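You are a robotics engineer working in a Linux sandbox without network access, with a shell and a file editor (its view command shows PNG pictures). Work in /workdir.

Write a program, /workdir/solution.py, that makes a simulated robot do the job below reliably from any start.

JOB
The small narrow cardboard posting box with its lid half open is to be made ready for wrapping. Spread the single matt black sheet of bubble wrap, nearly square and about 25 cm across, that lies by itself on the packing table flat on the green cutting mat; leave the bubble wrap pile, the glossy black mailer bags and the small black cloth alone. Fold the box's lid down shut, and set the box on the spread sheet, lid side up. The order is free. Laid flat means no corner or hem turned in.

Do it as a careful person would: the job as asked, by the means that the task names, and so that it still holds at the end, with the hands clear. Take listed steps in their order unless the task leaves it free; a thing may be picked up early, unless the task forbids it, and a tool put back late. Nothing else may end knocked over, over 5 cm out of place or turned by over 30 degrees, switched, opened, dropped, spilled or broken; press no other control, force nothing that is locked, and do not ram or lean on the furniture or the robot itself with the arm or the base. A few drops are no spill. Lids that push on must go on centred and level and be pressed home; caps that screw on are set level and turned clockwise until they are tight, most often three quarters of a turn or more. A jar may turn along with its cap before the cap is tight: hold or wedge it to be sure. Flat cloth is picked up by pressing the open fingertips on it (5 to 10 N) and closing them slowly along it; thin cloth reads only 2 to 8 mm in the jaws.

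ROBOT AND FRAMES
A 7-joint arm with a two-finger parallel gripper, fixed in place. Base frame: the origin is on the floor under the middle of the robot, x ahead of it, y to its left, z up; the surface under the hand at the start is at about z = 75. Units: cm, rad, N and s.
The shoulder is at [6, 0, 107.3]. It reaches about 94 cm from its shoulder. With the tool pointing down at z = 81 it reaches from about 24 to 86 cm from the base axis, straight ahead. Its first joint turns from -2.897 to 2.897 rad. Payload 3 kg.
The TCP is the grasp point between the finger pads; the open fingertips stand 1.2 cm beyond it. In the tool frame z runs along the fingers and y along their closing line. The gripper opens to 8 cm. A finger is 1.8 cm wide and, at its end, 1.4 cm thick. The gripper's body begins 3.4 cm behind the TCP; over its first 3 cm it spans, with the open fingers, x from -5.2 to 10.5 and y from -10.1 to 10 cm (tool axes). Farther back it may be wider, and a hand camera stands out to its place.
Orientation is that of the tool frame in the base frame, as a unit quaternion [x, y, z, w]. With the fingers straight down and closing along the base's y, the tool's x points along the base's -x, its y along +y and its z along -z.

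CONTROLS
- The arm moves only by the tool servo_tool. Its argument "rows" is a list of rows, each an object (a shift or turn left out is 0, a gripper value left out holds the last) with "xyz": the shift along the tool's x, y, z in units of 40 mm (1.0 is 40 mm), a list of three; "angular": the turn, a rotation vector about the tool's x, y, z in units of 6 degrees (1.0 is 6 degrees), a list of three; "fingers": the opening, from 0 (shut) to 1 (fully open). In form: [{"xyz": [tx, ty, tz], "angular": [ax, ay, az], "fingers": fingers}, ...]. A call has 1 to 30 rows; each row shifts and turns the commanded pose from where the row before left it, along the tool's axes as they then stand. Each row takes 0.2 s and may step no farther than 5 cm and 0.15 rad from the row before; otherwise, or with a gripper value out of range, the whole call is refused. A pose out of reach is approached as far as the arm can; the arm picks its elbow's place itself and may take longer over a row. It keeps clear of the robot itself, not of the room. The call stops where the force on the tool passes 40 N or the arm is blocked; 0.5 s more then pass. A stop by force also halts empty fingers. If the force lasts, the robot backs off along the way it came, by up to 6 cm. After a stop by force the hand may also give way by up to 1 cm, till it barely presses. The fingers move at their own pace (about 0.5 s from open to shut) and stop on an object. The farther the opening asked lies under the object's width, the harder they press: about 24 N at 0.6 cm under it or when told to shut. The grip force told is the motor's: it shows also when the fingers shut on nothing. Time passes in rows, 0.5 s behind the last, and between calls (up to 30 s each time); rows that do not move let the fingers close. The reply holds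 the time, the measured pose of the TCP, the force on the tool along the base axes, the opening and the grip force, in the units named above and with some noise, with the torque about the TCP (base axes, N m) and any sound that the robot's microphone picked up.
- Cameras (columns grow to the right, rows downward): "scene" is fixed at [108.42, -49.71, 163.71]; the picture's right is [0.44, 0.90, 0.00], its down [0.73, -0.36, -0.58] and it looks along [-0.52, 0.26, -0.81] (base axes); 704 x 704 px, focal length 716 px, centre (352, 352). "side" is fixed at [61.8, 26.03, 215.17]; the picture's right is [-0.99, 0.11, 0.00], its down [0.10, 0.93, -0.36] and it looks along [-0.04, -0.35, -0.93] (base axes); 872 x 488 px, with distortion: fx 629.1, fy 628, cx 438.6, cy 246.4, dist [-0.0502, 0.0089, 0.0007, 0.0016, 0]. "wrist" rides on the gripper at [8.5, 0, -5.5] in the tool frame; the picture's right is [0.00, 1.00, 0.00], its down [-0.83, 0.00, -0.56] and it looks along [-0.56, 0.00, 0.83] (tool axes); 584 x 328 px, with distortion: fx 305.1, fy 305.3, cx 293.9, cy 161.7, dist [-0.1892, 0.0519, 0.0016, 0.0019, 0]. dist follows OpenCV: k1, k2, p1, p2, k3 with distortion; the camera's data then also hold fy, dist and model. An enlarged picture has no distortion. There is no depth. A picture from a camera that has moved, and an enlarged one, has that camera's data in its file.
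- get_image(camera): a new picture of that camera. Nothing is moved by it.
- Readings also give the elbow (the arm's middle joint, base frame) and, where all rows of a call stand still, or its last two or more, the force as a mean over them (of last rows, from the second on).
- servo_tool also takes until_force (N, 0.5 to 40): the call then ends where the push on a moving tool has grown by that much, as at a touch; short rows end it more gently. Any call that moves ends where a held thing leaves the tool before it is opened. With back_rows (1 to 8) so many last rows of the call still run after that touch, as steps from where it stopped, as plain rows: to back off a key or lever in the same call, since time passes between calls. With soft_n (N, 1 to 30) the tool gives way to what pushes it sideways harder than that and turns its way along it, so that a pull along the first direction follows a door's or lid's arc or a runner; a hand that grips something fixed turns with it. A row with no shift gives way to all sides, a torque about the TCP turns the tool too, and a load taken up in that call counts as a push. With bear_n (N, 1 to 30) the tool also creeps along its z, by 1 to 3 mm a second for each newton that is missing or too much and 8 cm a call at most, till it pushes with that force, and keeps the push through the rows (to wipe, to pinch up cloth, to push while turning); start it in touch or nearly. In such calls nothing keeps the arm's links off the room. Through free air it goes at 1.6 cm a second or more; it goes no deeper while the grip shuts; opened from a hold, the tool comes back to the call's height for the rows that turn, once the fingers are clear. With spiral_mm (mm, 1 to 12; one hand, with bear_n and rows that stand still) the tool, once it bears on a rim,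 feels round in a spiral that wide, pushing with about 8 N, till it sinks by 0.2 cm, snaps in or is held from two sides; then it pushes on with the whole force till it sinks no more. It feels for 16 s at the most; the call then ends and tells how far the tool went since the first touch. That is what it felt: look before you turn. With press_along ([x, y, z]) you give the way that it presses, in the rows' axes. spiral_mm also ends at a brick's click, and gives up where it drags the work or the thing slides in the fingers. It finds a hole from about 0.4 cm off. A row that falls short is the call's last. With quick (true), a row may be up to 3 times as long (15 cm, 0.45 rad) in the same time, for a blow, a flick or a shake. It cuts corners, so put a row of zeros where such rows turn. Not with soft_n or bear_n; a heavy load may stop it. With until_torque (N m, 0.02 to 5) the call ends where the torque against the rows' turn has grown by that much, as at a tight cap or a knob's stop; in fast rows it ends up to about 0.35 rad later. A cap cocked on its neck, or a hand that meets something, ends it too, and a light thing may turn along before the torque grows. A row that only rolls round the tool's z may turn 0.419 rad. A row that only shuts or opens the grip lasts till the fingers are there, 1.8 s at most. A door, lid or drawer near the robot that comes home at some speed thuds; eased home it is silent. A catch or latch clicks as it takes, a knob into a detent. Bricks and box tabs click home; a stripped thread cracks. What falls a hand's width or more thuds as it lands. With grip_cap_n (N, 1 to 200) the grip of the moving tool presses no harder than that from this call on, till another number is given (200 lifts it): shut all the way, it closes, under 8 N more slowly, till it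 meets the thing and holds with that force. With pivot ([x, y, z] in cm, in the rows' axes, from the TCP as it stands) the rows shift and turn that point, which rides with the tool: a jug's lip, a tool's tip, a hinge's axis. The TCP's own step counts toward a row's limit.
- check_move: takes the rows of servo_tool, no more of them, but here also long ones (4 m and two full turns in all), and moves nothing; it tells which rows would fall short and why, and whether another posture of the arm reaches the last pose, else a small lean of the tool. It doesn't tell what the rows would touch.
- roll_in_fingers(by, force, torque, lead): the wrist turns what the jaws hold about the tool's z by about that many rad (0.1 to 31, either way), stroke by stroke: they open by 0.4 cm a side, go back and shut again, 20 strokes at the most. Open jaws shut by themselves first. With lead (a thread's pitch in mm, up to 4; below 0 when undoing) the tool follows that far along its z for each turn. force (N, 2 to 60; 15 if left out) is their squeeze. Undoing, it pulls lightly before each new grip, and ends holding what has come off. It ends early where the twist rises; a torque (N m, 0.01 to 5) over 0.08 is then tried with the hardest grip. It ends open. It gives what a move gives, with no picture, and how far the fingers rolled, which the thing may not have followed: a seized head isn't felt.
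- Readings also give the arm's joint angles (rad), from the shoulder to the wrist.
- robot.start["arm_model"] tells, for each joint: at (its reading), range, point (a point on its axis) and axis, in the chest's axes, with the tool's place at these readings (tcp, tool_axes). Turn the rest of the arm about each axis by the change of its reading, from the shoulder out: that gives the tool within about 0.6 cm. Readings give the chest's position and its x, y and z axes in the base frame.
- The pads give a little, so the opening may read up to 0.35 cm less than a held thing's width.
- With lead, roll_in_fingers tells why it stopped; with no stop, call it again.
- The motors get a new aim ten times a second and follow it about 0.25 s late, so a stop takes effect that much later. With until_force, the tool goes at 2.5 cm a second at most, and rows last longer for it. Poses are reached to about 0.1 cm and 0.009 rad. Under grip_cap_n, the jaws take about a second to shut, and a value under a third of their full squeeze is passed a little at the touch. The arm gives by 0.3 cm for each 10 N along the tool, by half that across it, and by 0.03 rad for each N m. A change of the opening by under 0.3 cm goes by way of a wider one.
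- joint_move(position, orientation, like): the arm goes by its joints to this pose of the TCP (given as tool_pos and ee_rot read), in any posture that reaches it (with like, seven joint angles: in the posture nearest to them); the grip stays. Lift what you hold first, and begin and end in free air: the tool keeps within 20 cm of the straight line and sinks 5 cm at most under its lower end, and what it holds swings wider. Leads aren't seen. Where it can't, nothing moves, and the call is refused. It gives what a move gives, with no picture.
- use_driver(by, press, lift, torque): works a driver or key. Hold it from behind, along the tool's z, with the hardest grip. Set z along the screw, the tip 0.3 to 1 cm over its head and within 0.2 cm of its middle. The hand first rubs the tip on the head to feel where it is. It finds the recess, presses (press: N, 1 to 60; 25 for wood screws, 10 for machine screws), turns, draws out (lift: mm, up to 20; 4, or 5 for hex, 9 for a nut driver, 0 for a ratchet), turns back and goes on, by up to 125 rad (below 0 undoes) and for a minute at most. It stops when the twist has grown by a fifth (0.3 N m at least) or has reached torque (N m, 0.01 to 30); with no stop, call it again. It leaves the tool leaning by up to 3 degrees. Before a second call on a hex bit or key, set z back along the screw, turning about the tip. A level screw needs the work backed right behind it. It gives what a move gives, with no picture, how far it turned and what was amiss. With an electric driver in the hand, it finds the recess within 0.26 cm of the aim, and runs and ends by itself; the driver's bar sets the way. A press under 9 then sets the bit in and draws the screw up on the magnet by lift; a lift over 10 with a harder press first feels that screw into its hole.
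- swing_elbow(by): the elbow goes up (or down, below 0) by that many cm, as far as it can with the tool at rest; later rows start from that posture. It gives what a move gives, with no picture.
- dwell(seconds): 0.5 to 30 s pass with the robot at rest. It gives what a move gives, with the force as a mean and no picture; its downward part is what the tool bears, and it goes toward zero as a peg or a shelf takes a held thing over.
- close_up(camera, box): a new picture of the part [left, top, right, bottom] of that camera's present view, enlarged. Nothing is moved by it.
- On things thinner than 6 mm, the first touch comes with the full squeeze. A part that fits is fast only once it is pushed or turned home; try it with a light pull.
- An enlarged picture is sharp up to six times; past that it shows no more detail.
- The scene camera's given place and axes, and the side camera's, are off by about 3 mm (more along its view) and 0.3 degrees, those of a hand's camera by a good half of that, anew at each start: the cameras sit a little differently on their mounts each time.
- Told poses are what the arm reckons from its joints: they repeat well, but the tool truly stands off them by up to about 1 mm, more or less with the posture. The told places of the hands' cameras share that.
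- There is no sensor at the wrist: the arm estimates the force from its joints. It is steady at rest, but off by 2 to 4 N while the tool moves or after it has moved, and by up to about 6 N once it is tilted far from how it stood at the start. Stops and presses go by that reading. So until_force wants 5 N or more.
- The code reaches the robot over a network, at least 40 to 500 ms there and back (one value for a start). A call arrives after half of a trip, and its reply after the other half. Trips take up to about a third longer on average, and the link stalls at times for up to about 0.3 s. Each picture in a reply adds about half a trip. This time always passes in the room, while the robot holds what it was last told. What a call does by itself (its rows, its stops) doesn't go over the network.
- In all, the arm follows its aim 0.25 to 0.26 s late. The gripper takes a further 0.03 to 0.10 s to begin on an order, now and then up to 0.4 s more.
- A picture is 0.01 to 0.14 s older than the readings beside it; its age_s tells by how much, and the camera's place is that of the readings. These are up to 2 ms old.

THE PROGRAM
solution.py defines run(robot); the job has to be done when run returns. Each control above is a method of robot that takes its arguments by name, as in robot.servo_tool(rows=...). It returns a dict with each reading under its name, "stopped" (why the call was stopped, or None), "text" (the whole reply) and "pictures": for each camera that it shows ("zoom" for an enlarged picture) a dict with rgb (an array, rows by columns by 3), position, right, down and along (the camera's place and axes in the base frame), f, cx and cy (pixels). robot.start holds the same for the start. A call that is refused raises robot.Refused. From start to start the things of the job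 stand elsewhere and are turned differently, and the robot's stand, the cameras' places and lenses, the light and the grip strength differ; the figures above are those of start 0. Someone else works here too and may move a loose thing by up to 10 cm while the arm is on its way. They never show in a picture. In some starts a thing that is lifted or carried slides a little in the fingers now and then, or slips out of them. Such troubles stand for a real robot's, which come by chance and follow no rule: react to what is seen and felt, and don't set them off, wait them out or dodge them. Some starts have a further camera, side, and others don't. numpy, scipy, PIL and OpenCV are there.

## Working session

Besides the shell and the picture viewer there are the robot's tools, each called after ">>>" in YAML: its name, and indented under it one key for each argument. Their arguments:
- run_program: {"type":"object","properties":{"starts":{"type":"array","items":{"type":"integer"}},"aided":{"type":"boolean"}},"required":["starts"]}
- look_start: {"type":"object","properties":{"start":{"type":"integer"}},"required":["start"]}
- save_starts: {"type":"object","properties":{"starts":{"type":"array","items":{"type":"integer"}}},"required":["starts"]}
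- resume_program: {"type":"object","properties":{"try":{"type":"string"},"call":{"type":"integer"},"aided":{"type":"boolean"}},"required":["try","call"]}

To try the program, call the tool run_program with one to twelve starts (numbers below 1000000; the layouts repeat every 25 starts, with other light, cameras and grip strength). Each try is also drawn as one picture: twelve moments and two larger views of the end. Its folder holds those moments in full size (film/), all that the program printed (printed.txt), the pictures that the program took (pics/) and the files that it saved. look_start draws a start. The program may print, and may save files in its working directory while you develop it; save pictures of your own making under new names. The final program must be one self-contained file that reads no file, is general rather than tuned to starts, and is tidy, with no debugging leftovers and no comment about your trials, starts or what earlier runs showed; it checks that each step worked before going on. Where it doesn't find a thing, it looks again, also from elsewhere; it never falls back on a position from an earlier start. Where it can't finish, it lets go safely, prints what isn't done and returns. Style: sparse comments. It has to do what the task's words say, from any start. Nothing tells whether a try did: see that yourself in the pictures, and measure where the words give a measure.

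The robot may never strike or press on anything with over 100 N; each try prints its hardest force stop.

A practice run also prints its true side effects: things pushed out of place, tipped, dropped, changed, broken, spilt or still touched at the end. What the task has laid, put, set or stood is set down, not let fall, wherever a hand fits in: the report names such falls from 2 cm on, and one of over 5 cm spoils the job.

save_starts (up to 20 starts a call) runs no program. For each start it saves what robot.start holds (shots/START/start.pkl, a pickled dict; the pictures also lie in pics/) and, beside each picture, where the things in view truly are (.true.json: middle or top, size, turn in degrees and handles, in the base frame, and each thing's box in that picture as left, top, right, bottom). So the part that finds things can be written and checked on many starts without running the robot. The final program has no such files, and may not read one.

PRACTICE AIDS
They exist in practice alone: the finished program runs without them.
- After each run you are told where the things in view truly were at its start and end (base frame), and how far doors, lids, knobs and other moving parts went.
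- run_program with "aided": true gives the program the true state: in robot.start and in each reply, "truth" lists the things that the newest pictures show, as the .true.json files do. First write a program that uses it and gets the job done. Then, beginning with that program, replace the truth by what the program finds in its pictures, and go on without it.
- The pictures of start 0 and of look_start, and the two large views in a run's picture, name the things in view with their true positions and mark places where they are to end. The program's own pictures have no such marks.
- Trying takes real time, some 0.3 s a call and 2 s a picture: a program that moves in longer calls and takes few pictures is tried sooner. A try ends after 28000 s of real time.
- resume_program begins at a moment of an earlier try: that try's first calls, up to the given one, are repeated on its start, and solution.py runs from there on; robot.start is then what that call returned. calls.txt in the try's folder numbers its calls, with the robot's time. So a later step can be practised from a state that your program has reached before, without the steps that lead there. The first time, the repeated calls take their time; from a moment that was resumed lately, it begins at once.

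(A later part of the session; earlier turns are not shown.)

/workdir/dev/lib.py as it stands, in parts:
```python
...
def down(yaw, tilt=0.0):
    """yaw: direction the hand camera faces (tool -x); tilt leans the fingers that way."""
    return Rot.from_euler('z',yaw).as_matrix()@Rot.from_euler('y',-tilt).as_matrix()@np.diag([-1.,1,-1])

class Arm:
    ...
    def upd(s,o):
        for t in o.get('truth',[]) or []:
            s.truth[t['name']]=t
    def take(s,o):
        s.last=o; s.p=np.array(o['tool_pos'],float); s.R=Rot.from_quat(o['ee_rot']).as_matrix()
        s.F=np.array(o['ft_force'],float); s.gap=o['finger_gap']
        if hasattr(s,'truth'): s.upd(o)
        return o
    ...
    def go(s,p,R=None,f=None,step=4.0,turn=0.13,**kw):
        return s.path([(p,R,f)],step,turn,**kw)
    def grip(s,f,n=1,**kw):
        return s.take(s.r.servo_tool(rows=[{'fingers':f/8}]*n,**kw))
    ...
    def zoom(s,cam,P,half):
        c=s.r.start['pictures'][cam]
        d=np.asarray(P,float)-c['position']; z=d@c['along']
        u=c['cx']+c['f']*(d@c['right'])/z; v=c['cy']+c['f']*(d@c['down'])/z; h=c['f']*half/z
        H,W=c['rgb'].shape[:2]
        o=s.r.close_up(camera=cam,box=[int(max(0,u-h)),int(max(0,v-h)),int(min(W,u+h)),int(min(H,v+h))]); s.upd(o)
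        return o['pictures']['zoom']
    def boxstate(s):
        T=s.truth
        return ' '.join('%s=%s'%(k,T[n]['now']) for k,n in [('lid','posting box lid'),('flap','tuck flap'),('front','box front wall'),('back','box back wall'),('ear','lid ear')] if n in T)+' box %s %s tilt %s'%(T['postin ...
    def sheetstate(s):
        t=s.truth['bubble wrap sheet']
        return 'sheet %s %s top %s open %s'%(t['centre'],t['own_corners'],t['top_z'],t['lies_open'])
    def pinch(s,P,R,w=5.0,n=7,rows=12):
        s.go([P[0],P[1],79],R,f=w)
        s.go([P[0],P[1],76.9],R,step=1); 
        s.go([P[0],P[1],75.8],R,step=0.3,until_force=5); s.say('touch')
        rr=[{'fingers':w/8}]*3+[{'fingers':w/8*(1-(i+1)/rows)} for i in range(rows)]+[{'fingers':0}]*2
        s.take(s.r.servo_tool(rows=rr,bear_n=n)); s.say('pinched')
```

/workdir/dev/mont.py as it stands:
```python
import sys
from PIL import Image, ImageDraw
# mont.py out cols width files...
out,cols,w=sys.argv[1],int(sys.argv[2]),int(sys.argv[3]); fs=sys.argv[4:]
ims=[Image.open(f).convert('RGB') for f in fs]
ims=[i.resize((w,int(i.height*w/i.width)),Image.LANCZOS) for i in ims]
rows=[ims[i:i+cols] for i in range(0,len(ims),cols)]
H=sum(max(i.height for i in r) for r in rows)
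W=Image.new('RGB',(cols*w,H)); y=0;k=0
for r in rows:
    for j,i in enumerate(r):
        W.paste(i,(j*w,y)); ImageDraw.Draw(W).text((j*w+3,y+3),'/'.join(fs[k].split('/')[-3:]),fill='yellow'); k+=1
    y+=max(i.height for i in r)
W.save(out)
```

>>> run_program:
  starts: [0]
  aided: true

```text
start 0: the program ran to its end; ended at 81 s after 40 calls; force stops 0; side effects: none; picture: runs/007_start0/film.png
truly, at the start (base frame, cm): bubble wrap sheet middle [41.0, 11.0, 75.2], its own corners [[53.7, 22.0, 75.2], [28.7, 22.5, 75.2], [28.3, 0.0, 75.2], [53.3, -0.5, 75.2]], 100% lying open; cutting mat top [77.0, -22.0, 75.2], turned 180.0 degrees; posting box lid middle [69.5, 5.2, 80.7], turned to 45.6 degrees (shut 90.0, open 0.0); posting box middle [69.5, 4.2, 75.1], turned -88.0 degrees; bubble wrap pile middle [26.2, -50.7, 75.1], turned 180.0 degrees; black mailer bag middle [29.7, -21.0, 77.0], its own corners [[39.4, -6.9, 77.0], [25.2, -4.4, 77.1], [19.8, -35.9, 77.0], [34.0, -38.4, 77.1]], 100% lying open; pink square glasses middle [55.8, -41.6, 76.8], turned -180.0 degrees; brown rectangular glasses middle [55.8, -36.8, 76.8], turned -180.0 degrees; black mailer bag middle [29.7, -20.6, 76.7], its own corners [[38.8, -6.0, 76.7], [24.4, -4.3, 76.7], [20.6, -36.0, 76.7], [34.9, -37.8, 76.8]], 100% lying open; black mailer pile middle [35.5, -21.0, 75.8], turned 173.0 degrees; smoky oval glasses middle [55.7, -46.5, 76.7], turned -180.0 degrees; clear plastic bag middle [48.2, -25.1, 76.1], its own corners [[47.5, -14.0, 76.1], [39.5, -18.2, 76.5], [49.1, -36.7, 76.1], [57.2, -32.5, 76.2]], 100% lying open; left temple arm middle [55.4, -42.4, 75.6], turned to 85.0 degrees (shut 85.0, open 0.0); right temple arm middle [56.4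, -42.3, 76.2], turned to 87.7 degrees (shut 88.0, open 0.0); left temple arm middle [55.4, -37.3, 75.7], turned to 85.0 degrees (shut 85.0, open 0.0); right stock box middle [56.4, -46.7, 78.0], turned 180.0 degrees
truly, at the end (base frame, cm): bubble wrap sheet middle [40.8, 10.8, 75.3], its own corners [[54.4, 20.7, 75.2], [29.5, 23.1, 75.2], [27.2, 1.0, 75.3], [52.1, -1.6, 75.2]], 100% lying open; cutting mat top [77.0, -22.0, 75.2], turned 180.0 degrees; posting box lid middle [69.5, 5.2, 80.7], turned to 45.6 degrees (shut 90.0, open 0.0); posting box middle [69.5, 4.2, 75.1], turned -88.0 degrees; lid ear middle [61.6, 3.8, 79.4], turned to 90.0 degrees (shut 0.0, open 90.0); corner tab middle [61.3, 5.3, 76.9], turned to 90.0 degrees (shut 0.0, open 90.0); box near end wall middle [61.1, 3.9, 76.6], turned to 90.0 degrees (shut 0.0, open 90.0); corner tab middle [61.4, 2.6, 76.9], turned to 90.0 degrees (shut 0.0, open 90.0); tuck flap middle [69.6, 2.2, 81.7], turned to 90.0 degrees (shut 0.0, open 105.0); box back wall middle [69.4, 7.2, 76.9], turned to 90.0 degrees (shut 0.0, open 90.0); box front wall middle [69.6, 1.3, 76.8], turned to 90.0 degrees (shut 0.0, open 90.0); clear plastic bag middle [48.5, -21.3, 75.8], its own corners [[50.9, -10.4, 75.9], [42.0, -12.3, 76.2], [46.2, -32.8, 75.3], [55.2, -30.9, 75.9]], 100% lying open; black mailer pile middle [35.5, -21.0, 75.8], turned 173.0 degrees; black mailer bag middle [29.7, -20.6, 76.7], its own corners [[38.8, -6.0, 76.7], [24.4, -4.3, 76.7], [20.6, -36.0, 76.7], [34.9, -37.8, 76.8]], 100% lying open; clear plastic bag middle [48.7, -21.6, 75.5], its own corners [[49.2, -10.4, 75.4], [40.8, -13.8, 76.4], [48.2, -33.2, 75.3], [56.7, -30.0, 75.9]], 100% lying open; black mailer bag middle [29.7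, -21.0, 77.0], its own corners [[39.4, -6.9, 77.0], [25.2, -4.4, 77.1], [19.8, -35.9, 77.0], [34.0, -38.4, 77.1]], 100% lying open
truly, parts that move: posting box lid turns from 90 (shut) to 0 (open) degrees: 45.6 at the start, 45.6 to 45.6 on the way, 45.6 at the end; left temple arm turns from 85 (shut) to 0 (open) degrees: 85 at the start, 85 to 85 on the way, 85 at the end; right temple arm turns from 88 (shut) to 0 (open) degrees: 87.7 at the start, 87.7 to 87.7 on the way, 87.7 at the end; left temple arm turns from 85 (shut) to 0 (open) degrees: 85 at the start, 85 to 85 on the way, 85 at the end; lid ear turns from 0 (shut) to 90 (open) degrees: 90 at the start, 90 to 90 on the way, 90 at the end; corner tab turns from 0 (shut) to 90 (open) degrees: 90 at the start, 90 to 90 on the way, 90 at the end; box near end wall turns from 0 (shut) to 90 (open) degrees: 90 at the start, 90 to 90 on the way, 90 at the end; corner tab turns from 0 (shut) to 90 (open) degrees: 90 at the start, 90 to 90 on the way, 90 at the end
ng as the tool got []
pinched t 42.8 p [40.96, 10.97, 76.63] F [1.6, 0.0, 5.5] gap 0.0 18.5 stop None []
p t 42.8 p [40.96, 10.97, 76.63] F [1.6, 0.0, 5.5] gap 0.0 18.5 stop None []
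sheet [41.1, 11.3, 75.2] [[53.4, 22.7, 75.2], [28.7, 22.5, 75.2], [28.9, 0.0, 75.2], [53.6, 0.2, 75.2]] top 75.2 open 1.0
lifted t 45.5 p [41.05, 11.07, 89.87] F [1.5, -0.1, -3.4] gap 0.0 18.6 stop None []
sheet [41.1, 11.3, 75.2] [[53.5, 22.7, 75.2], [28.6, 22.4, 75.2], [28.7, 0.0, 75.2], [53.7, 0.2, 75.2]] top 75.2 open 1.0
touch t 49.5 p [41.08, 10.95, 76.64] F [-0.5, -0.5, 2.0] gap 0.0 18.6 stop stopped in row 3: the force on the tool changed by as much as was asked; the commanded pose now lies on the row's line, as far along as the tool got []
open t 53.4 p [41.07, 10.98, 76.64] F [-0.4, 1.3, 4.5] gap 7.94 0.2 stop None []
sheet [41.2, 10.7, 75.2] [[53.7, 21.8, 75.2], [28.8, 22.0, 75.2], [28.6, -0.5, 75.2], [53.6, -0.7, 75.2]] top 75.2 open 1.0
up t 55.4 p [41.02, 10.96, 89.89] F [1.3, -0.3, -0.5] gap 7.99 0.1 stop None []
sheet [41.1, 10.6, 75.2] [[53.7, 21.8, 75.2], [28.7, 22.0, 75.2], [28.6, -0.5, 75.2], [53.5, -0.7, 75.2]] top 75.2 open 1.0
W 3.5
touch t 59.8 p [41.04, 11.05, 76.62] F [-0.9, -0.3, 6.2] gap 3.43 0.0 stop stopped in row 3: the force on the tool changed by as much as was asked; the commanded pose now lies on the row's line, as far along as the tool got []
pinched t 67.9 p [41.08, 11.03, 76.64] F [0.0, 0.4, 7.3] gap 0.48 7.0 stop None []
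p t 67.9 p [41.08, 11.03, 76.64] F [0.0, 0.4, 7.3] gap 0.48 7.0 stop None []
sheet [40.9, 10.8, 76.4] [[52.8, 21.6, 75.7], [28.3, 19.5, 76.1], [27.8, 2.8, 77.1], [51.8, -0.6, 76.8]] top 81.8 open 0.85
lifted t 70.8 p [41.02, 10.95, 89.8] F [1.1, 0.6, -1.2] gap 0.46 6.6 stop None []
sheet [39.7, 10.9, 85.8] [[49.7, 19.4, 77.7], [28.6, 20.4, 88.7], [27.2, 3.4, 89.8], [48.0, 1.2, 77.3]] top 94.6 open 0.62
touch t 75.2 p [40.98, 11.11, 76.69] F [-0.2, -1.2, 2.9] gap 0.46 6.4 stop stopped in row 4: the force on the tool changed by as much as was asked; the commanded pose now lies on the row's line, as far along as the tool got []
open t 78.7 p [41.0, 11.06, 76.64] F [0.1, -1.6, 3.9] gap 7.97 0.0 stop None []
sheet [40.8, 10.9, 75.3] [[54.4, 20.8, 75.2], [29.5, 23.3, 75.2], [27.3, 1.1, 75.2], [52.1, -1.6, 75.2]] top 76.1 open 1.0
up t 80.8 p [40.98, 10.95, 89.87] F [0.0, 2.0, -2.1] gap 7.99 0.1 stop None []
sheet [40.8, 10.8, 75.3] [[54.4, 20.7, 75.2], [29.5, 23.1, 75.2], [27.2, 1.0, 75.3], [52.1, -1.6, 75.2]] top 76.6 open 1.0
```

```bash
cd /workdir; d=runs/007_start0/pics; Z=($(ls $d/*zoom.png)); python3 dev/mont.py pics/m.png 4 440 ${Z[-4]} ${Z[-3]} ${Z[-2]} ${Z[-1]}; cat runs/007_start0/calls.txt | tail -14 | tr '\n' ';'
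cat > dev/e6.py <<'E'
def run(robot):
    a=Arm(robot)
    c=np.array(a.truth['bubble wrap sheet']['centre'])
    def see(tag):
        a.zoom('scene',c+[0,0,4],20); print(tag,a.last['clock'],a.sheetstate())
    R=down(0)
    a.go([41,11,95],R)
    a.pinch(c,R,w=5,rows=10); see('p')
    a.go([c[0],c[1],90],R,step=1.5); robot.dwell(seconds=8); see('lifted')
    a.go([c[0],c[1],77],R,step=1.5)
    a.go([c[0],c[1],75.8],R,step=0.3,until_force=5)
    rr=[{'fingers':0}]*2+[{'fingers':(i+1)/12} for i in range(12)]
    a.take(robot.servo_tool(rows=rr,bear_n=4)); see('open')
    a.go([c[0],c[1],90],R); see('up')
    robot.dwell(seconds=10); see('wait')
    a.go([c[0],c[1],79],R,f=0)
    a.go([c[0],c[1],75.8],R,step=0.3,until_force=8); 
    a.take(robot.servo_tool(rows=[{}]*10,bear_n=10)); see('press')
    a.go([c[0],c[1],90],R); see('up')
    robot.dwell(seconds=10); see('wait')
    a.go([c[0],c[1],79],R,f=3)
    a.go([c[0],c[1],75.8],R,step=0.3,until_force=6); 
    rr=[{'fingers':3/8}]*2+[{'fingers':(3+5*(i+1)/8)/8} for i in range(8)]
    a.take(robot.servo_tool(rows=rr,bear_n=6)); see('open')
    a.go([c[0],c[1],90],R); see('up')
    robot.dwell(seconds=10); see('wait')
E
cat dev/lib.py dev/e6.py > solution.py
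```

```text
27 55.5 s close_up;28 57.3 s servo_tool;29 58.6 s servo_tool;30 59.8 s servo_tool;31 67.9 s servo_tool;32 68.0 s close_up;33 70.8 s servo_tool;34 71.0 s close_up;35 73.8 s servo_tool;36 75.2 s servo_tool;37 78.7 s servo_tool;38 78.8 s close_up;39 80.8 s servo_tool;40 81.0 s close_up;
```

View /workdir/pics/m.png

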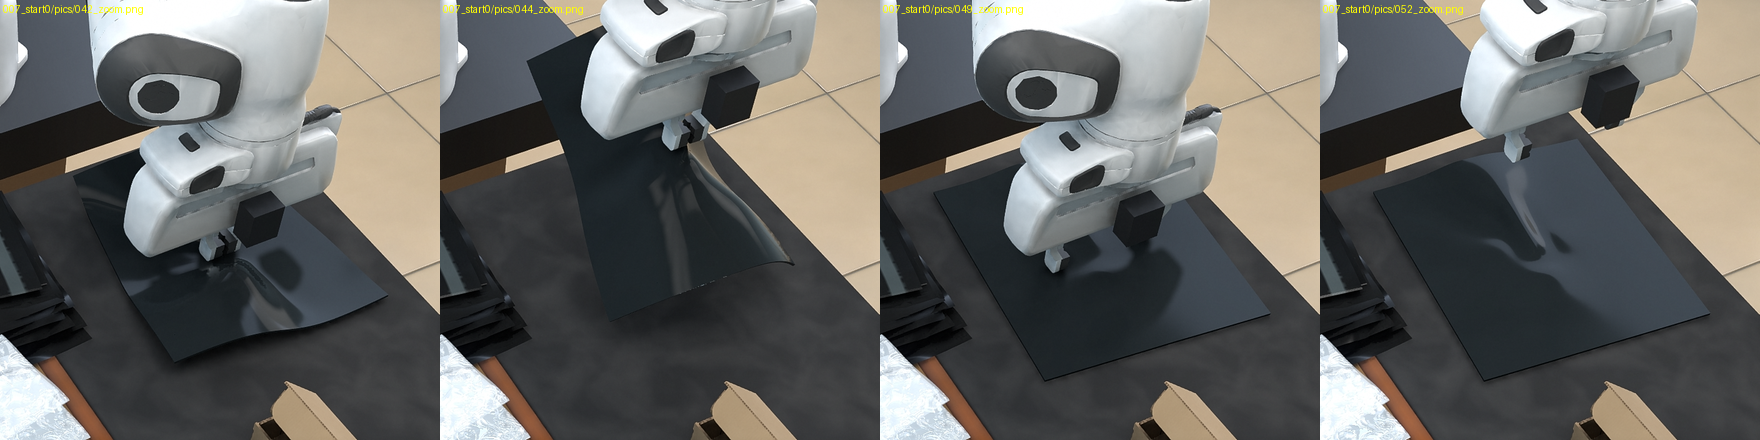

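>>> run_program:
  starts: [0]
  aided: true

```text
start 0: the program ran to its end; ended at 86 s after 33 calls; force stops 0; side effects: none; picture: runs/008_start0/film.png
truly, at the start (base frame, cm): bubble wrap sheet middle [41.0, 11.0, 75.2], its own corners [[53.7, 22.0, 75.2], [28.7, 22.5, 75.2], [28.3, 0.0, 75.2], [53.3, -0.5, 75.2]], 100% lying open; cutting mat top [77.0, -22.0, 75.2], turned 180.0 degrees; posting box lid middle [69.5, 5.2, 80.7], turned to 45.6 degrees (shut 90.0, open 0.0); posting box middle [69.5, 4.2, 75.1], turned -88.0 degrees; bubble wrap pile middle [26.2, -50.7, 75.1], turned 180.0 degrees; black mailer bag middle [29.7, -21.0, 77.0], its own corners [[39.4, -6.9, 77.0], [25.2, -4.4, 77.1], [19.8, -35.9, 77.0], [34.0, -38.4, 77.1]], 100% lying open; pink square glasses middle [55.8, -41.6, 76.8], turned -180.0 degrees; brown rectangular glasses middle [55.8, -36.8, 76.8], turned -180.0 degrees; black mailer bag middle [29.7, -20.6, 76.7], its own corners [[38.8, -6.0, 76.7], [24.4, -4.3, 76.7], [20.6, -36.0, 76.7], [34.9, -37.8, 76.8]], 100% lying open; black mailer pile middle [35.5, -21.0, 75.8], turned 173.0 degrees; smoky oval glasses middle [55.7, -46.5, 76.7], turned -180.0 degrees; clear plastic bag middle [48.2, -25.1, 76.1], its own corners [[47.5, -14.0, 76.1], [39.5, -18.2, 76.5], [49.1, -36.7, 76.1], [57.2, -32.5, 76.2]], 100% lying open; left temple arm middle [55.4, -42.4, 75.6], turned to 85.0 degrees (shut 85.0, open 0.0); right temple arm middle [56.4, -42.3, 76.2], turned to 87.7 degrees (shut 88.0, open 0.0); left temple arm middle [55.4, -37.3, 75.7], turned to 85.0 degrees (shut 85.0, open 0.0); right stock box middle [56.4, -46.7, 78.0], turned 180.0 degrees
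truly, at the end (base frame, cm): bubble wrap sheet middle [41.3, 10.4, 75.3], its own corners [[54.7, 20.4, 75.2], [29.9, 22.6, 75.2], [27.9, 0.4, 75.2], [52.7, -1.9, 75.2]], 100% lying open; cutting mat top [77.0, -22.0, 75.2], turned 180.0 degrees; posting box lid middle [69.5, 5.2, 80.7], turned to 45.6 degrees (shut 90.0, open 0.0); posting box middle [69.5, 4.2, 75.1], turned -88.0 degrees; lid ear middle [61.6, 3.8, 79.4], turned to 90.0 degrees (shut 0.0, open 90.0); corner tab middle [61.3, 5.3, 76.9], turned to 90.0 degrees (shut 0.0, open 90.0); box near end wall middle [61.1, 3.9, 76.6], turned to 90.0 degrees (shut 0.0, open 90.0); corner tab middle [61.4, 2.6, 76.9], turned to 90.0 degrees (shut 0.0, open 90.0); tuck flap middle [69.6, 2.2, 81.7], turned to 90.0 degrees (shut 0.0, open 105.0); box back wall middle [69.4, 7.2, 76.9], turned to 90.0 degrees (shut 0.0, open 90.0); box front wall middle [69.6, 1.3, 76.8], turned to 90.0 degrees (shut 0.0, open 90.0); clear plastic bag middle [48.5, -21.3, 75.8], its own corners [[50.9, -10.4, 75.9], [42.0, -12.3, 76.2], [46.2, -32.8, 75.3], [55.2, -30.9, 75.9]], 100% lying open; black mailer pile middle [35.5, -21.0, 75.8], turned 173.0 degrees; black mailer bag middle [29.7, -20.6, 76.7], its own corners [[38.8, -6.0, 76.7], [24.4, -4.3, 76.7], [20.6, -36.0, 76.7], [34.9, -37.8, 76.8]], 100% lying open; clear plastic bag middle [48.7, -21.6, 75.5], its own corners [[49.2, -10.4, 75.4], [40.8, -13.8, 76.4], [48.2, -33.2, 75.3], [56.7, -30.0, 75.9]], 100% lying open; black mailer bag middle [29.7, -21.0, 77.0], its own corners [[39.4, -6.9, 77.0], [25.2, -4.4, 77.1], [19.8, -35.9, 77.0], [34.0, -38.4, 77.1]], 100% lying open
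truly, parts that move: posting box lid turns from 90 (shut) to 0 (open) degrees: 45.6 at the start, 45.6 to 45.6 on the way, 45.6 at the end; left temple arm turns from 85 (shut) to 0 (open) degrees: 85 at the start, 85 to 85 on the way, 85 at the end; right temple arm turns from 88 (shut) to 0 (open) degrees: 87.7 at the start, 87.7 to 87.7 on the way, 87.7 at the end; left temple arm turns from 85 (shut) to 0 (open) degrees: 85 at the start, 85 to 85 on the way, 85 at the end; lid ear turns from 0 (shut) to 90 (open) degrees: 90 at the start, 90 to 90 on the way, 90 at the end; corner tab turns from 0 (shut) to 90 (open) degrees: 90 at the start, 90 to 90 on the way, 90 at the end; box near end wall turns from 0 (shut) to 90 (open) degrees: 90 at the start, 90 to 90 on the way, 90 at the end; corner tab turns from 0 (shut) to 90 (open) degrees: 90 at the start, 90 to 90 on the way, 90 at the end
touch t 7.8 p [41.0, 10.97, 76.64] F [-1.2, -0.7, 4.5] gap 4.99 0.1 stop stopped in row 3: the force on the tool changed by as much as was asked; the commanded pose now lies on the row's line, as far along as the tool got []
pinched t 13.0 p [41.05, 11.0, 76.66] F [0.3, -0.5, 4.7] gap 0.48 24.0 stop None []
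p 13.0 sheet [41.1, 11.0, 76.4] [[53.4, 20.7, 77.1], [29.1, 21.1, 75.6], [28.7, 1.5, 76.6], [53.0, 0.8, 75.7]] top 81.0 open 0.83
lifted 15.7 sheet [41.0, 11.1, 85.9] [[54.6, 17.7, 83.7], [30.6, 20.9, 82.0], [27.3, 4.5, 83.9], [51.4, 1.2, 81.9]] top 90.1 open 0.67
open 32.5 sheet [41.2, 10.6, 75.3] [[54.6, 20.7, 75.2], [29.7, 22.7, 75.2], [27.9, 0.4, 75.2], [52.8, -1.6, 75.2]] top 76.0 open 1.0
up 34.4 sheet [41.2, 10.6, 75.4] [[54.5, 20.8, 75.2], [29.7, 22.8, 75.2], [27.9, 0.5, 75.2], [52.7, -1.5, 75.2]] top 76.3 open 1.0
wait 34.4 sheet [41.2, 10.6, 75.4] [[54.5, 20.8, 75.2], [29.7, 22.8, 75.2], [27.9, 0.5, 75.2], [52.7, -1.5, 75.2]] top 76.3 open 1.0
press 52.5 sheet [41.3, 10.6, 75.3] [[54.7, 20.7, 75.2], [29.8, 22.9, 75.2], [27.9, 0.6, 75.2], [52.8, -1.6, 75.2]] top 76.1 open 1.0
up 54.5 sheet [41.3, 10.7, 75.3] [[54.7, 20.7, 75.2], [29.8, 22.9, 75.2], [27.9, 0.6, 75.2], [52.7, -1.6, 75.2]] top 76.2 open 1.0
wait 54.5 sheet [41.3, 10.7, 75.3] [[54.7, 20.7, 75.2], [29.8, 22.9, 75.2], [27.9, 0.6, 75.2], [52.7, -1.6, 75.2]] top 76.2 open 1.0
open 72.7 sheet [41.3, 10.5, 75.3] [[54.8, 20.5, 75.2], [29.9, 22.7, 75.2], [27.9, 0.4, 75.2], [52.8, -1.8, 75.2]] top 75.9 open 1.0
up 74.7 sheet [41.3, 10.4, 75.3] [[54.7, 20.4, 75.2], [29.9, 22.6, 75.2], [27.9, 0.4, 75.2], [52.7, -1.9, 75.2]] top 76.3 open 1.0
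wait 74.7 sheet [41.3, 10.4, 75.3] [[54.7, 20.4, 75.2], [29.9, 22.6, 75.2], [27.9, 0.4, 75.2], [52.7, -1.9, 75.2]] top 76.3 open 1.0
```

```bash
cd /workdir
cat > dev/e7.py <<'E'
def run(robot):
    a=Arm(robot)
    b=a.truth['posting box']; c=np.array(b['centre']); c[2]=75; y=np.radians(b['yaw'])
    v=np.array([np.cos(y),np.sin(y),0]); z=np.array([0,0,1.]); u=np.cross(v,z)
    gy=(y+np.pi)%np.pi-np.pi/2
    R0=down(gy)
    t=np.radians(28)
    R=Rot.from_rotvec(u*t).as_matrix()@R0
    ey=v*np.cos(t)+z*np.sin(t); eu=-v*np.sin(t)+z*np.cos(t)
    def see(tag,P):
        a.zoom('scene',P+z*3,20); print(tag,a.last['tool_pos'],a.gap,a.last['grasp_force'],a.F,a.boxstate(),a.sheetstate() if tag[0]=='s' else '')
    a.go([50,0,100],R0,f=8)
    P=c+ey*1.75+eu*4.1
    a.go(P+eu*8,R); a.go(P+eu*3,R); a.go(P,R,step=1)
    a.take(robot.servo_tool(rows=[{'fingers':g/8} for g in [7.4,6.9,6.45,6.45,6.45]],grip_cap_n=4))
    a.grip(8,3)
    a.go(P+eu*8,R); see('folded',c)
    c=np.array(a.truth['posting box']['centre']); c[2]=75
    a.go(c+z*11,R0,f=0,grip_cap_n=200)
    a.go(c+z*4.6,R0,step=0.4,until_force=7); see('pressed',c)
    a.go(c+z*20,R0)
    s=np.array(a.truth['bubble wrap sheet']['centre']); m=np.array(a.truth['cutting mat']['top'])
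    R=down(0)
    a.go(s+z*15,R)
    a.pinch(s,R,w=7,rows=12); see('s pinched',s)
    a.go([s[0],s[1],93],R,step=1.5); see('s lifted',s)
    m=m+[0,1,0]
    a.go([m[0],m[1],93],R,step=2); see('s carried',m)
    a.go([m[0],m[1],77.4],R,step=1.5)
    a.go([m[0],m[1],75.8],R,step=0.3,until_force=5); see('s down',m)
    rr=[{'fingers':0}]*2+[{'fingers':(i+1)/12} for i in range(12)]
    a.take(robot.servo_tool(rows=rr,bear_n=4)); see('s open',m)
    a.go([m[0],m[1],90],R); see('s up',m)
    a.go(c+z*12,R0,f=8); see('over',c)
    c=np.array(a.truth['posting box']['centre']); c[2]=75
    a.go(c+z*2.0,R0,step=1.5)
    a.grip(0,6,grip_cap_n=6); see('gripped',c)
    a.go(c+z*5,R0,step=1); see('lifted',c)
    a.go([m[0],m[1],80],R,step=2); see('carried',m)
    a.go([m[0],m[1],76.8],R,step=0.3,until_force=5); see('down',m)
    a.grip(8,3)
    a.go([m[0],m[1],88],R,step=1.5); a.go([55,0,100],R); see('s end',m)
E
cat dev/lib.py dev/e7.py > solution.py
```

```text
(no output)
```

>>> run_program:
  starts: [0]
  aided: true

```text
start 0: the program crashed; ended at 21 s after 12 calls; force stops 0; side effects: none; picture: runs/009_start0/film.png
truly, at the start (base frame, cm): bubble wrap sheet middle [41.0, 11.0, 75.2], its own corners [[53.7, 22.0, 75.2], [28.7, 22.5, 75.2], [28.3, 0.0, 75.2], [53.3, -0.5, 75.2]], 100% lying open; cutting mat top [77.0, -22.0, 75.2], turned 180.0 degrees; posting box lid middle [69.5, 5.2, 80.7], turned to 45.6 degrees (shut 90.0, open 0.0); posting box middle [69.5, 4.2, 75.1], turned -88.0 degrees; bubble wrap pile middle [26.2, -50.7, 75.1], turned 180.0 degrees; black mailer bag middle [29.7, -21.0, 77.0], its own corners [[39.4, -6.9, 77.0], [25.2, -4.4, 77.1], [19.8, -35.9, 77.0], [34.0, -38.4, 77.1]], 100% lying open; pink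 square glasses middle [55.8, -41.6, 76.8], turned -180.0 degrees; brown rectangular glasses middle [55.8, -36.8, 76.8], turned -180.0 degrees; black mailer bag middle [29.7, -20.6, 76.7], its own corners [[38.8, -6.0, 76.7], [24.4, -4.3, 76.7], [20.6, -36.0, 76.7], [34.9, -37.8, 76.8]], 100% lying open; black mailer pile middle [35.5, -21.0, 75.8], turned 173.0 degrees; smoky oval glasses middle [55.7, -46.5, 76.7], turned -180.0 degrees; clear plastic bag middle [48.2, -25.1, 76.1], its own corners [[47.5, -14.0, 76.1], [39.5, -18.2, 76.5], [49.1, -36.7, 76.1], [57.2, -32.5, 76.2]], 100% lying open; left temple arm middle [55.4, -42.4, 75.6], turned to 85.0 degrees (shut 85.0, open 0.0); right temple arm middle [56.4, -42.3, 76.2], turned to 87.7 degrees (shut 88.0, open 0.0); left temple arm middle [55.4, -37.3, 75.7], turned to 85.0 degrees (shut 85.0, open 0.0); right stock box middle [56.4, -46.7, 78.0], turned 180.0 degrees
truly, at the end (base frame, cm): bubble wrap sheet middle [41.0, 11.0, 75.2], its own corners [[53.7, 22.0, 75.2], [28.7, 22.5, 75.2], [28.3, 0.0, 75.2], [53.3, -0.5, 75.2]], 100% lying open; cutting mat top [77.0, -22.0, 75.2], turned 180.0 degrees; posting box lid middle [69.5, 4.5, 78.7], turned to 90.0 degrees (shut 90.0, open 0.0); tuck flap middle [69.6, 2.0, 77.4], turned to 105.0 degrees (shut 0.0, open 105.0); box front wall middle [69.7, 1.4, 76.8], turned to 90.0 degrees (shut 0.0, open 90.0); box back wall middle [69.3, 7.3, 76.9], turned to 90.0 degrees (shut 0.0, open 90.0); corner tab middle [77.7, 3.5, 76.9], turned to 90.0 degrees (shut 0.0, open 90.0); corner tab middle [77.5, 6.3, 76.9], turned to 90.0 degrees (shut 0.0, open 90.0); box near end wall middle [61.1, 3.8, 76.6], turned to 90.0 degrees (shut 0.0, open 90.0); box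 far end wall middle [77.8, 4.9, 76.6], turned to 90.0 degrees (shut 0.0, open 90.0); cutting mat middle [73.5, -25.9, 75.1], turned 180.0 degrees; clear plastic bag middle [51.3, -21.1, 75.3], its own corners [[54.8, -10.5, 75.5], [45.7, -11.4, 75.1], [47.8, -32.3, 75.1], [57.0, -31.4, 75.5]], 100% lying open; clear plastic bag middle [48.5, -21.3, 75.8], its own corners [[50.9, -10.4, 75.9], [42.0, -12.3, 76.2], [46.2, -32.8, 75.3], [55.2, -30.9, 75.9]], 100% lying open; clear plastic bag middle [48.7, -21.6, 75.5], its own corners [[49.2, -10.4, 75.4], [40.8, -13.8, 76.4], [48.2, -33.2, 75.3], [56.7, -30.0, 75.9]], 100% lying open; corner tab middle [101.7, -14.1, 80.4], turned to 0.0 degrees (shut 0.0, open 90.0); corner tab middle [101.9, -14.2, 80.7], turned to 5.0 degrees (shut 0.0, open 90.0)
truly, parts that move: posting box lid turns from 90 (shut) to 0 (open) degrees: 45.6 at the start, 45.6 to 90 on the way, 90 at the end; left temple arm turns from 85 (shut) to 0 (open) degrees: 85 at the start, 85 to 85 on the way, 85 at the end; right temple arm turns from 88 (shut) to 0 (open) degrees: 87.7 at the start, 87.7 to 87.7 on the way, 87.7 at the end; left temple arm turns from 85 (shut) to 0 (open) degrees: 85 at the start, 85 to 85 on the way, 85 at the end; lid ear turns from 0 (shut) to 90 (open) degrees: 90 at the start, 90 to 90 on the way, 90 at the end; corner tab turns from 0 (shut) to 90 (open) degrees: 90 at the start, 90 to 90 on the way, 90 at the end; box near end wall turns from 0 (shut) to 90 (open) degrees: 90 at the start, 90 to 90 on the way, 90 at the end; corner tab turns from 0 (shut) to 90 (open) degrees: 90 at the start, 90 to 90 on the way, 90 at the end
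folded [69.29, 8.31, 86.47] 7.99 0.1 [-0.5 -0.9  0.5] lid=50.3 flap=105.0 front=90.0 back=87.1 ear=90.0 box [69.5, 3.5, 75.1] -88.0 tilt 0 
pressed [69.58, 3.48, 80.04] 0.0 18.8 [ 0.  -0.8 -1.8] lid=90.0 flap=105.0 front=90.0 back=90.0 ear=90.0 box [69.5, 4.3, 75.1] -86.0 tilt 0 
Traceback (most recent call last):
  File "solution.py", line 92, in run
    s=np.array(a.truth['bubble wrap sheet']['centre']); m=np.array(a.truth['cutting mat']['top'])
                                                                   ~~~~~~~~~~~~~~~~~~~~~~^^^^^^^
KeyError: 'top'
```

```bash
cd /workdir; python3 - <<'E'
import re
s=open('dev/lib.py').read()
s=s.replace("            s.truth[t['name']]=t","            if t['name']!='cutting mat' or 'top' in t: s.truth[t['name']]=t")
open('dev/lib.py','w').write(s)
E
cat dev/lib.py dev/e7.py > solution.py
```

```text
(no output)
```

>>> run_program:
  starts: [0]
  aided: true

```text
start 0: the program ran to its end; ended at 76 s after 44 calls; force stops 0; side effects: none; picture: runs/010_start0/film.png
truly, at the start (base frame, cm): bubble wrap sheet middle [41.0, 11.0, 75.2], its own corners [[53.7, 22.0, 75.2], [28.7, 22.5, 75.2], [28.3, 0.0, 75.2], [53.3, -0.5, 75.2]], 100% lying open; cutting mat top [77.0, -22.0, 75.2], turned 180.0 degrees; posting box lid middle [69.5, 5.2, 80.7], turned to 45.6 degrees (shut 90.0, open 0.0); posting box middle [69.5, 4.2, 75.1], turned -88.0 degrees; bubble wrap pile middle [26.2, -50.7, 75.1], turned 180.0 degrees; black mailer bag middle [29.7, -21.0, 77.0], its own corners [[39.4, -6.9, 77.0], [25.2, -4.4, 77.1], [19.8, -35.9, 77.0], [34.0, -38.4, 77.1]], 100% lying open; pink square glasses middle [55.8, -41.6, 76.8], turned -180.0 degrees; brown rectangular glasses middle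 [55.8, -36.8, 76.8], turned -180.0 degrees; black mailer bag middle [29.7, -20.6, 76.7], its own corners [[38.8, -6.0, 76.7], [24.4, -4.3, 76.7], [20.6, -36.0, 76.7], [34.9, -37.8, 76.8]], 100% lying open; black mailer pile middle [35.5, -21.0, 75.8], turned 173.0 degrees; smoky oval glasses middle [55.7, -46.5, 76.7], turned -180.0 degrees; clear plastic bag middle [48.2, -25.1, 76.1], its own corners [[47.5, -14.0, 76.1], [39.5, -18.2, 76.5], [49.1, -36.7, 76.1], [57.2, -32.5, 76.2]], 100% lying open; left temple arm middle [55.4, -42.4, 75.6], turned to 85.0 degrees (shut 85.0, open 0.0); right temple arm middle [56.4, -42.3, 76.2], turned to 87.7 degrees (shut 88.0, open 0.0); left temple arm middle [55.4, -37.3, 75.7], turned to 85.0 degrees (shut 85.0, open 0.0); right stock box middle [56.4, -46.7, 78.0], turned 180.0 degrees
truly, at the end (base frame, cm): bubble wrap sheet middle [77.2, -21.5, 75.5], its own corners [[89.9, -10.5, 75.4], [64.9, -10.1, 75.4], [64.6, -32.5, 75.4], [89.5, -32.9, 75.4]], 100% lying open; cutting mat top [77.0, -22.0, 75.2], turned 180.0 degrees; posting box lid middle [77.0, -21.0, 79.5], turned to 87.7 degrees (shut 90.0, open 0.0); corner tab middle [68.8, -19.7, 77.5], turned to 90.0 degrees (shut 0.0, open 90.0); clear plastic bag middle [51.3, -21.1, 75.3], its own corners [[54.8, -10.5, 75.5], [45.7, -11.4, 75.1], [47.8, -32.3, 75.1], [57.0, -31.4, 75.5]], 100% lying open; clear plastic bag middle [48.5, -21.3, 75.8], its own corners [[50.9, -10.4, 75.9], [42.0, -12.3, 76.2], [46.2, -32.8, 75.3], [55.2, -30.9, 75.9]], 100% lying open; clear plastic bag middle [48.7, -21.6, 75.5], its own corners [[49.2, -10.4, 75.4], [40.8, -13.8, 76.4], [48.2, -33.2, 75.3], [56.7, -30.0, 75.9]], 100% lying open; box near end wall middle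 [68.6, -21.0, 77.3], turned to 90.0 degrees (shut 0.0, open 90.0); corner tab middle [68.8, -22.4, 77.5], turned to 90.0 degrees (shut 0.0, open 90.0); clear plastic bag middle [48.2, -25.1, 76.1], its own corners [[47.5, -14.0, 76.1], [39.5, -18.2, 76.5], [49.1, -36.7, 76.1], [57.2, -32.5, 76.2]], 100% lying open; box back wall middle [77.0, -18.1, 77.6], turned to 90.0 degrees (shut 0.0, open 90.0); tuck flap middle [77.0, -23.5, 78.3], turned to 105.0 degrees (shut 0.0, open 105.0); black mailer pile middle [35.5, -21.0, 75.8], turned 173.0 degrees; box front wall middle [77.0, -24.0, 77.4], turned to 90.0 degrees (shut 0.0, open 90.0); black mailer bag middle [29.7, -20.6, 76.7], its own corners [[38.8, -6.0, 76.7], [24.4, -4.3, 76.7], [20.6, -36.0, 76.7], [34.9, -37.8, 76.8]], 100% lying open; cutting mat middle [73.5, -25.9, 75.1], turned 180.0 degrees
truly, parts that move: posting box lid turns from 90 (shut) to 0 (open) degrees: 45.6 at the start, 45.6 to 90 on the way, 87.7 at the end; left temple arm turns from 85 (shut) to 0 (open) degrees: 85 at the start, 85 to 85 on the way, 85 at the end; right temple arm turns from 88 (shut) to 0 (open) degrees: 87.7 at the start, 87.7 to 87.7 on the way, 87.7 at the end; left temple arm turns from 85 (shut) to 0 (open) degrees: 85 at the start, 85 to 85 on the way, 85 at the end; lid ear turns from 0 (shut) to 90 (open) degrees: 90 at the start, 90 to 90 on the way, 90 at the end; corner tab turns from 0 (shut) to 90 (open) degrees: 90 at the start, 90 to 90 on the way, 90 at the end; box near end wall turns from 0 (shut) to 90 (open) degrees: 90 at the start, 90 to 90 on the way, 90 at the end; corner tab turns from 0 (shut) to 90 (open) degrees: 90 at the start, 90 to 90 on the way, 90 at the end
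t=90.0 back=90.0 ear=90.0 box [69.6, 4.4, 75.1] -89.0 tilt 0 sheet [41.1, 11.0, 76.1] [[53.2, 19.8, 75.4], [29.3, 20.0, 75.2], [28.9, 2.3, 75.4], [52.9, 2.0, 75.2]] top 80.8 open 0.75
s lifted [40.9, 11.0, 92.82] 0.53 24.0 [ 0.7 -0.6 -2.8] lid=90.0 flap=105.0 front=90.0 back=90.0 ear=90.0 box [69.6, 4.4, 75.1] -89.0 tilt 0 sheet [41.0, 11.0, 89.4] [[53.7, 16.6, 85.4], [29.2, 17.8, 85.1], [28.3, 5.4, 85.4], [52.9, 3.9, 85.5]] top 94.5 open 0.49
s carried [77.06, -20.98, 93.0] 0.53 24.1 [ 1.   0.  -0.8] lid=90.0 flap=105.0 front=-0.0 back=90.0 ear=90.0 box [69.6, 4.4, 75.1] -89.0 tilt 0 sheet [77.2, -21.0, 89.5] [[89.9, -15.5, 85.5], [65.3, -14.3, 85.1], [64.5, -26.6, 85.5], [89.1, -28.0, 85.7]] top 94.7 open 0.49
s down [77.04, -21.01, 76.85] 0.53 23.4 [ 0.1 -0.3 -1. ] lid=90.0 flap=105.0 front=-0.0 back=90.0 ear=90.0 box [69.6, 4.4, 75.1] -89.0 tilt 0 sheet [77.1, -21.0, 76.3] [[89.7, -12.5, 75.4], [65.1, -12.0, 75.4], [64.5, -29.5, 75.4], [89.2, -30.0, 75.4]] top 80.9 open 0.78
s open [77.12, -21.01, 76.84] 7.9 0.1 [0.7 0.3 4.5] lid=90.0 flap=105.0 front=-0.0 back=90.0 ear=90.0 box [69.6, 4.4, 75.1] -89.0 tilt 0 sheet [77.2, -21.2, 75.5] [[90.0, -10.5, 75.4], [65.0, -9.8, 75.4], [64.4, -32.0, 75.4], [89.4, -32.7, 75.4]] top 76.6 open 1.0
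s up [76.86, -20.95, 89.69] 7.97 0.1 [ 1.8  0.8 -2.4] lid=90.0 flap=105.0 front=90.0 back=90.0 ear=90.0 box [69.6, 4.4, 75.1] -89.0 tilt 0 sheet [77.2, -21.5, 75.7] [[90.0, -11.0, 75.4], [65.0, -10.3, 75.4], [64.4, -32.1, 75.4], [89.3, -32.8, 75.4]] top 77.4 open 1.0
over [69.65, 3.67, 87.04] 7.97 0.2 [ 1.6 -0.4 -0.5] lid=90.0 flap=105.0 front=90.0 back=90.0 ear=90.0 box [69.6, 4.4, 75.1] -89.0 tilt 0 
gripped [69.55, 4.45, 77.0] 6.12 6.0 [-0.6 -1.5 -1.6] lid=90.0 flap=105.0 front=90.0 back=90.0 ear=90.0 box [69.6, 4.5, 75.1] -89.0 tilt 0 
lifted [69.53, 4.38, 79.99] 6.12 6.0 [-0.2 -0.1 -2.3] lid=90.0 flap=105.0 front=90.0 back=90.0 ear=90.0 box [69.6, 4.4, 78.1] -89.0 tilt 0 
carried [76.92, -21.05, 80.02] 6.12 5.8 [ 1.5  0.2 -1.2] lid=90.0 flap=105.0 front=90.0 back=90.0 ear=90.0 box [77.0, -21.1, 78.2] -92.0 tilt 1 
down [76.96, -21.04, 76.93] 6.1 5.5 [ 0.8 -0.1 -0.3] lid=87.5 flap=105.0 front=90.0 back=90.0 ear=90.0 box [77.0, -21.1, 75.7] -90.0 tilt 1 
s end [55.01, 0.08, 99.84] 7.99 0.0 [ 1.  -0.7 -1.1] lid=87.7 flap=105.0 front=90.0 back=90.0 ear=90.0 box [77.0, -21.1, 75.8] -90.0 tilt 1 sheet [77.2, -21.5, 75.5] [[89.9, -10.5, 75.4], [64.9, -10.1, 75.4], [64.6, -32.5, 75.4], [89.5, -32.9, 75.4]] top 76.1 open 1.0
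```

View /workdir/runs/010_start0/film.png

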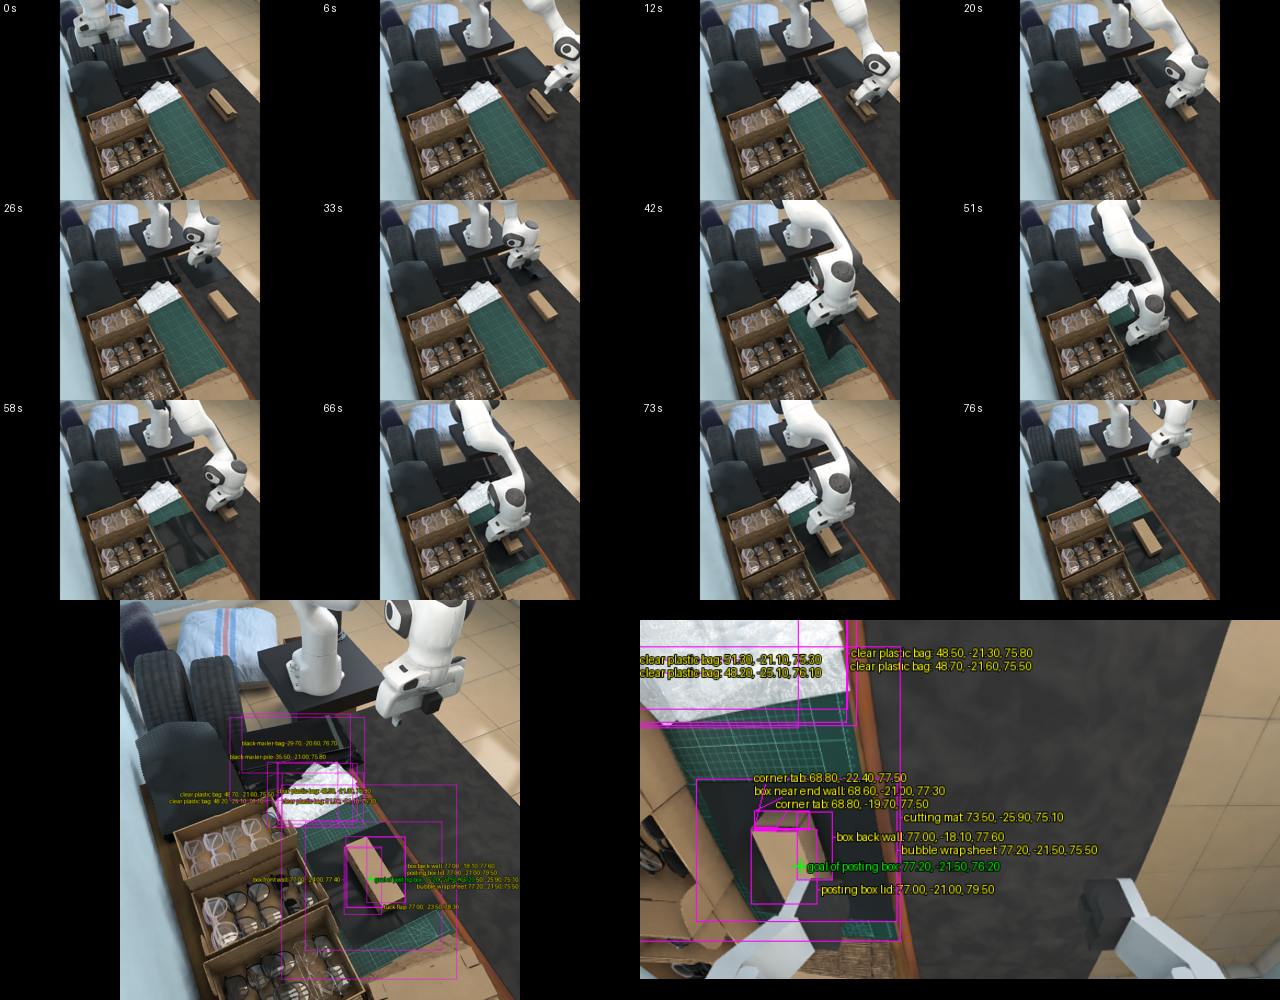

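```bash
cd /workdir; d=runs/010_start0/pics; Z=($(ls $d/*zoom.png)); python3 dev/mont.py pics/m.png 4 440 ${Z[4]} ${Z[5]} ${Z[7]} ${Z[-1]}; cat runs/010_start0/calls.txt | tail -28 | tr '\n' ';'; python3 - <<'E'
import pickle
for s in range(0,40,3):
    st=pickle.load(open(f'/workdir/shots/{s}/start.pkl','rb')); w=st['pictures']['wrist']; c=st['pictures']['scene']
    print(s,w['rgb'].shape,w['f'],w.get('model'),w.get('dist'),'|',c['f'],c.get('dist'), st['ee_rot'])
E
```

```text
17 33.3 s servo_tool;18 33.5 s close_up;19 36.4 s servo_tool;20 36.6 s close_up;21 42.3 s servo_tool;22 42.5 s close_up;23 45.5 s servo_tool;24 47.2 s servo_tool;25 47.3 s close_up;26 51.3 s servo_tool;27 51.4 s close_up;28 53.0 s servo_tool;29 53.1 s close_up;30 55.3 s servo_tool;31 55.5 s close_up;32 57.6 s servo_tool;33 60.7 s servo_tool;34 60.8 s close_up;35 62.4 s servo_tool;36 62.5 s close_up;37 66.3 s servo_tool;38 66.4 s close_up;39 69.4 s servo_tool;40 69.5 s close_up;41 71.1 s servo_tool;42 73.4 s servo_tool;43 75.8 s servo_tool;44 76.0 s close_up;0 (328, 584, 3) 305.1 radial [-0.1892  0.0519  0.0016  0.0019  0.    ] | 716.3 None [0.0, 1.0, 0.0, 0.0]
3 (328, 584, 3) 305.1 radial [-0.1892  0.0519  0.0016  0.0019  0.    ] | 726.2 None [0.001, 1.0, 0.0, 0.0]
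6 (328, 584, 3) 305.1 radial [-0.1892  0.0519  0.0016  0.0019  0.    ] | 633.8 None [0.0, 1.0, 0.0, 0.0]
9 (328, 584, 3) 305.1 radial [-0.1892  0.0519  0.0016  0.0019  0.    ] | 711.2 None [0.0, 1.0, 0.0, 0.0]
12 (328, 584, 3) 305.1 radial [-0.1892  0.0519  0.0016  0.0019  0.    ] | 650.9 None [0.0, 1.0, 0.0, 0.0]
15 (328, 584, 3) 305.1 radial [-0.1892  0.0519  0.0016  0.0019  0.    ] | 618.3 None [0.0, 1.0, 0.0, 0.0]
18 (328, 584, 3) 305.1 radial [-0.1892  0.0519  0.0016  0.0019  0.    ] | 696.5 None [0.0, 1.0, 0.0, 0.0]
21 (328, 584, 3) 305.1 radial [-0.1892  0.0519  0.0016  0.0019  0.    ] | 751.5 None [0.0, 1.0, 0.001, 0.0]
24 (328, 584, 3) 305.1 radial [-0.1892  0.0519  0.0016  0.0019  0.    ] | 598.5 None [0.001, 1.0, 0.0, 0.0]
27 (328, 584, 3) 305.1 radial [-0.1892  0.0519  0.0016  0.0019  0.    ] | 809.8 None [0.002, 1.0, 0.0, 0.0]
30 (328, 584, 3) 305.1 radial [-0.1892  0.0519  0.0016  0.0019  0.    ] | 775.4 None [-0.001, 1.0, 0.0, 0.0]
33 (328, 584, 3) 305.1 radial [-0.1892  0.0519  0.0016  0.0019  0.    ] | 580.2 None [0.0, 1.0, 0.0, 0.0]
36 (328, 584, 3) 305.1 radial [-0.1892  0.0519  0.0016  0.0019  0.    ] | 753.1 None [0.001, 1.0, 0.0, 0.0]
39 (328, 584, 3) 305.1 radial [-0.1892  0.0519  0.0016  0.0019  0.    ] | 631.2 None [0.0, 1.0, 0.0, 0.001]
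```

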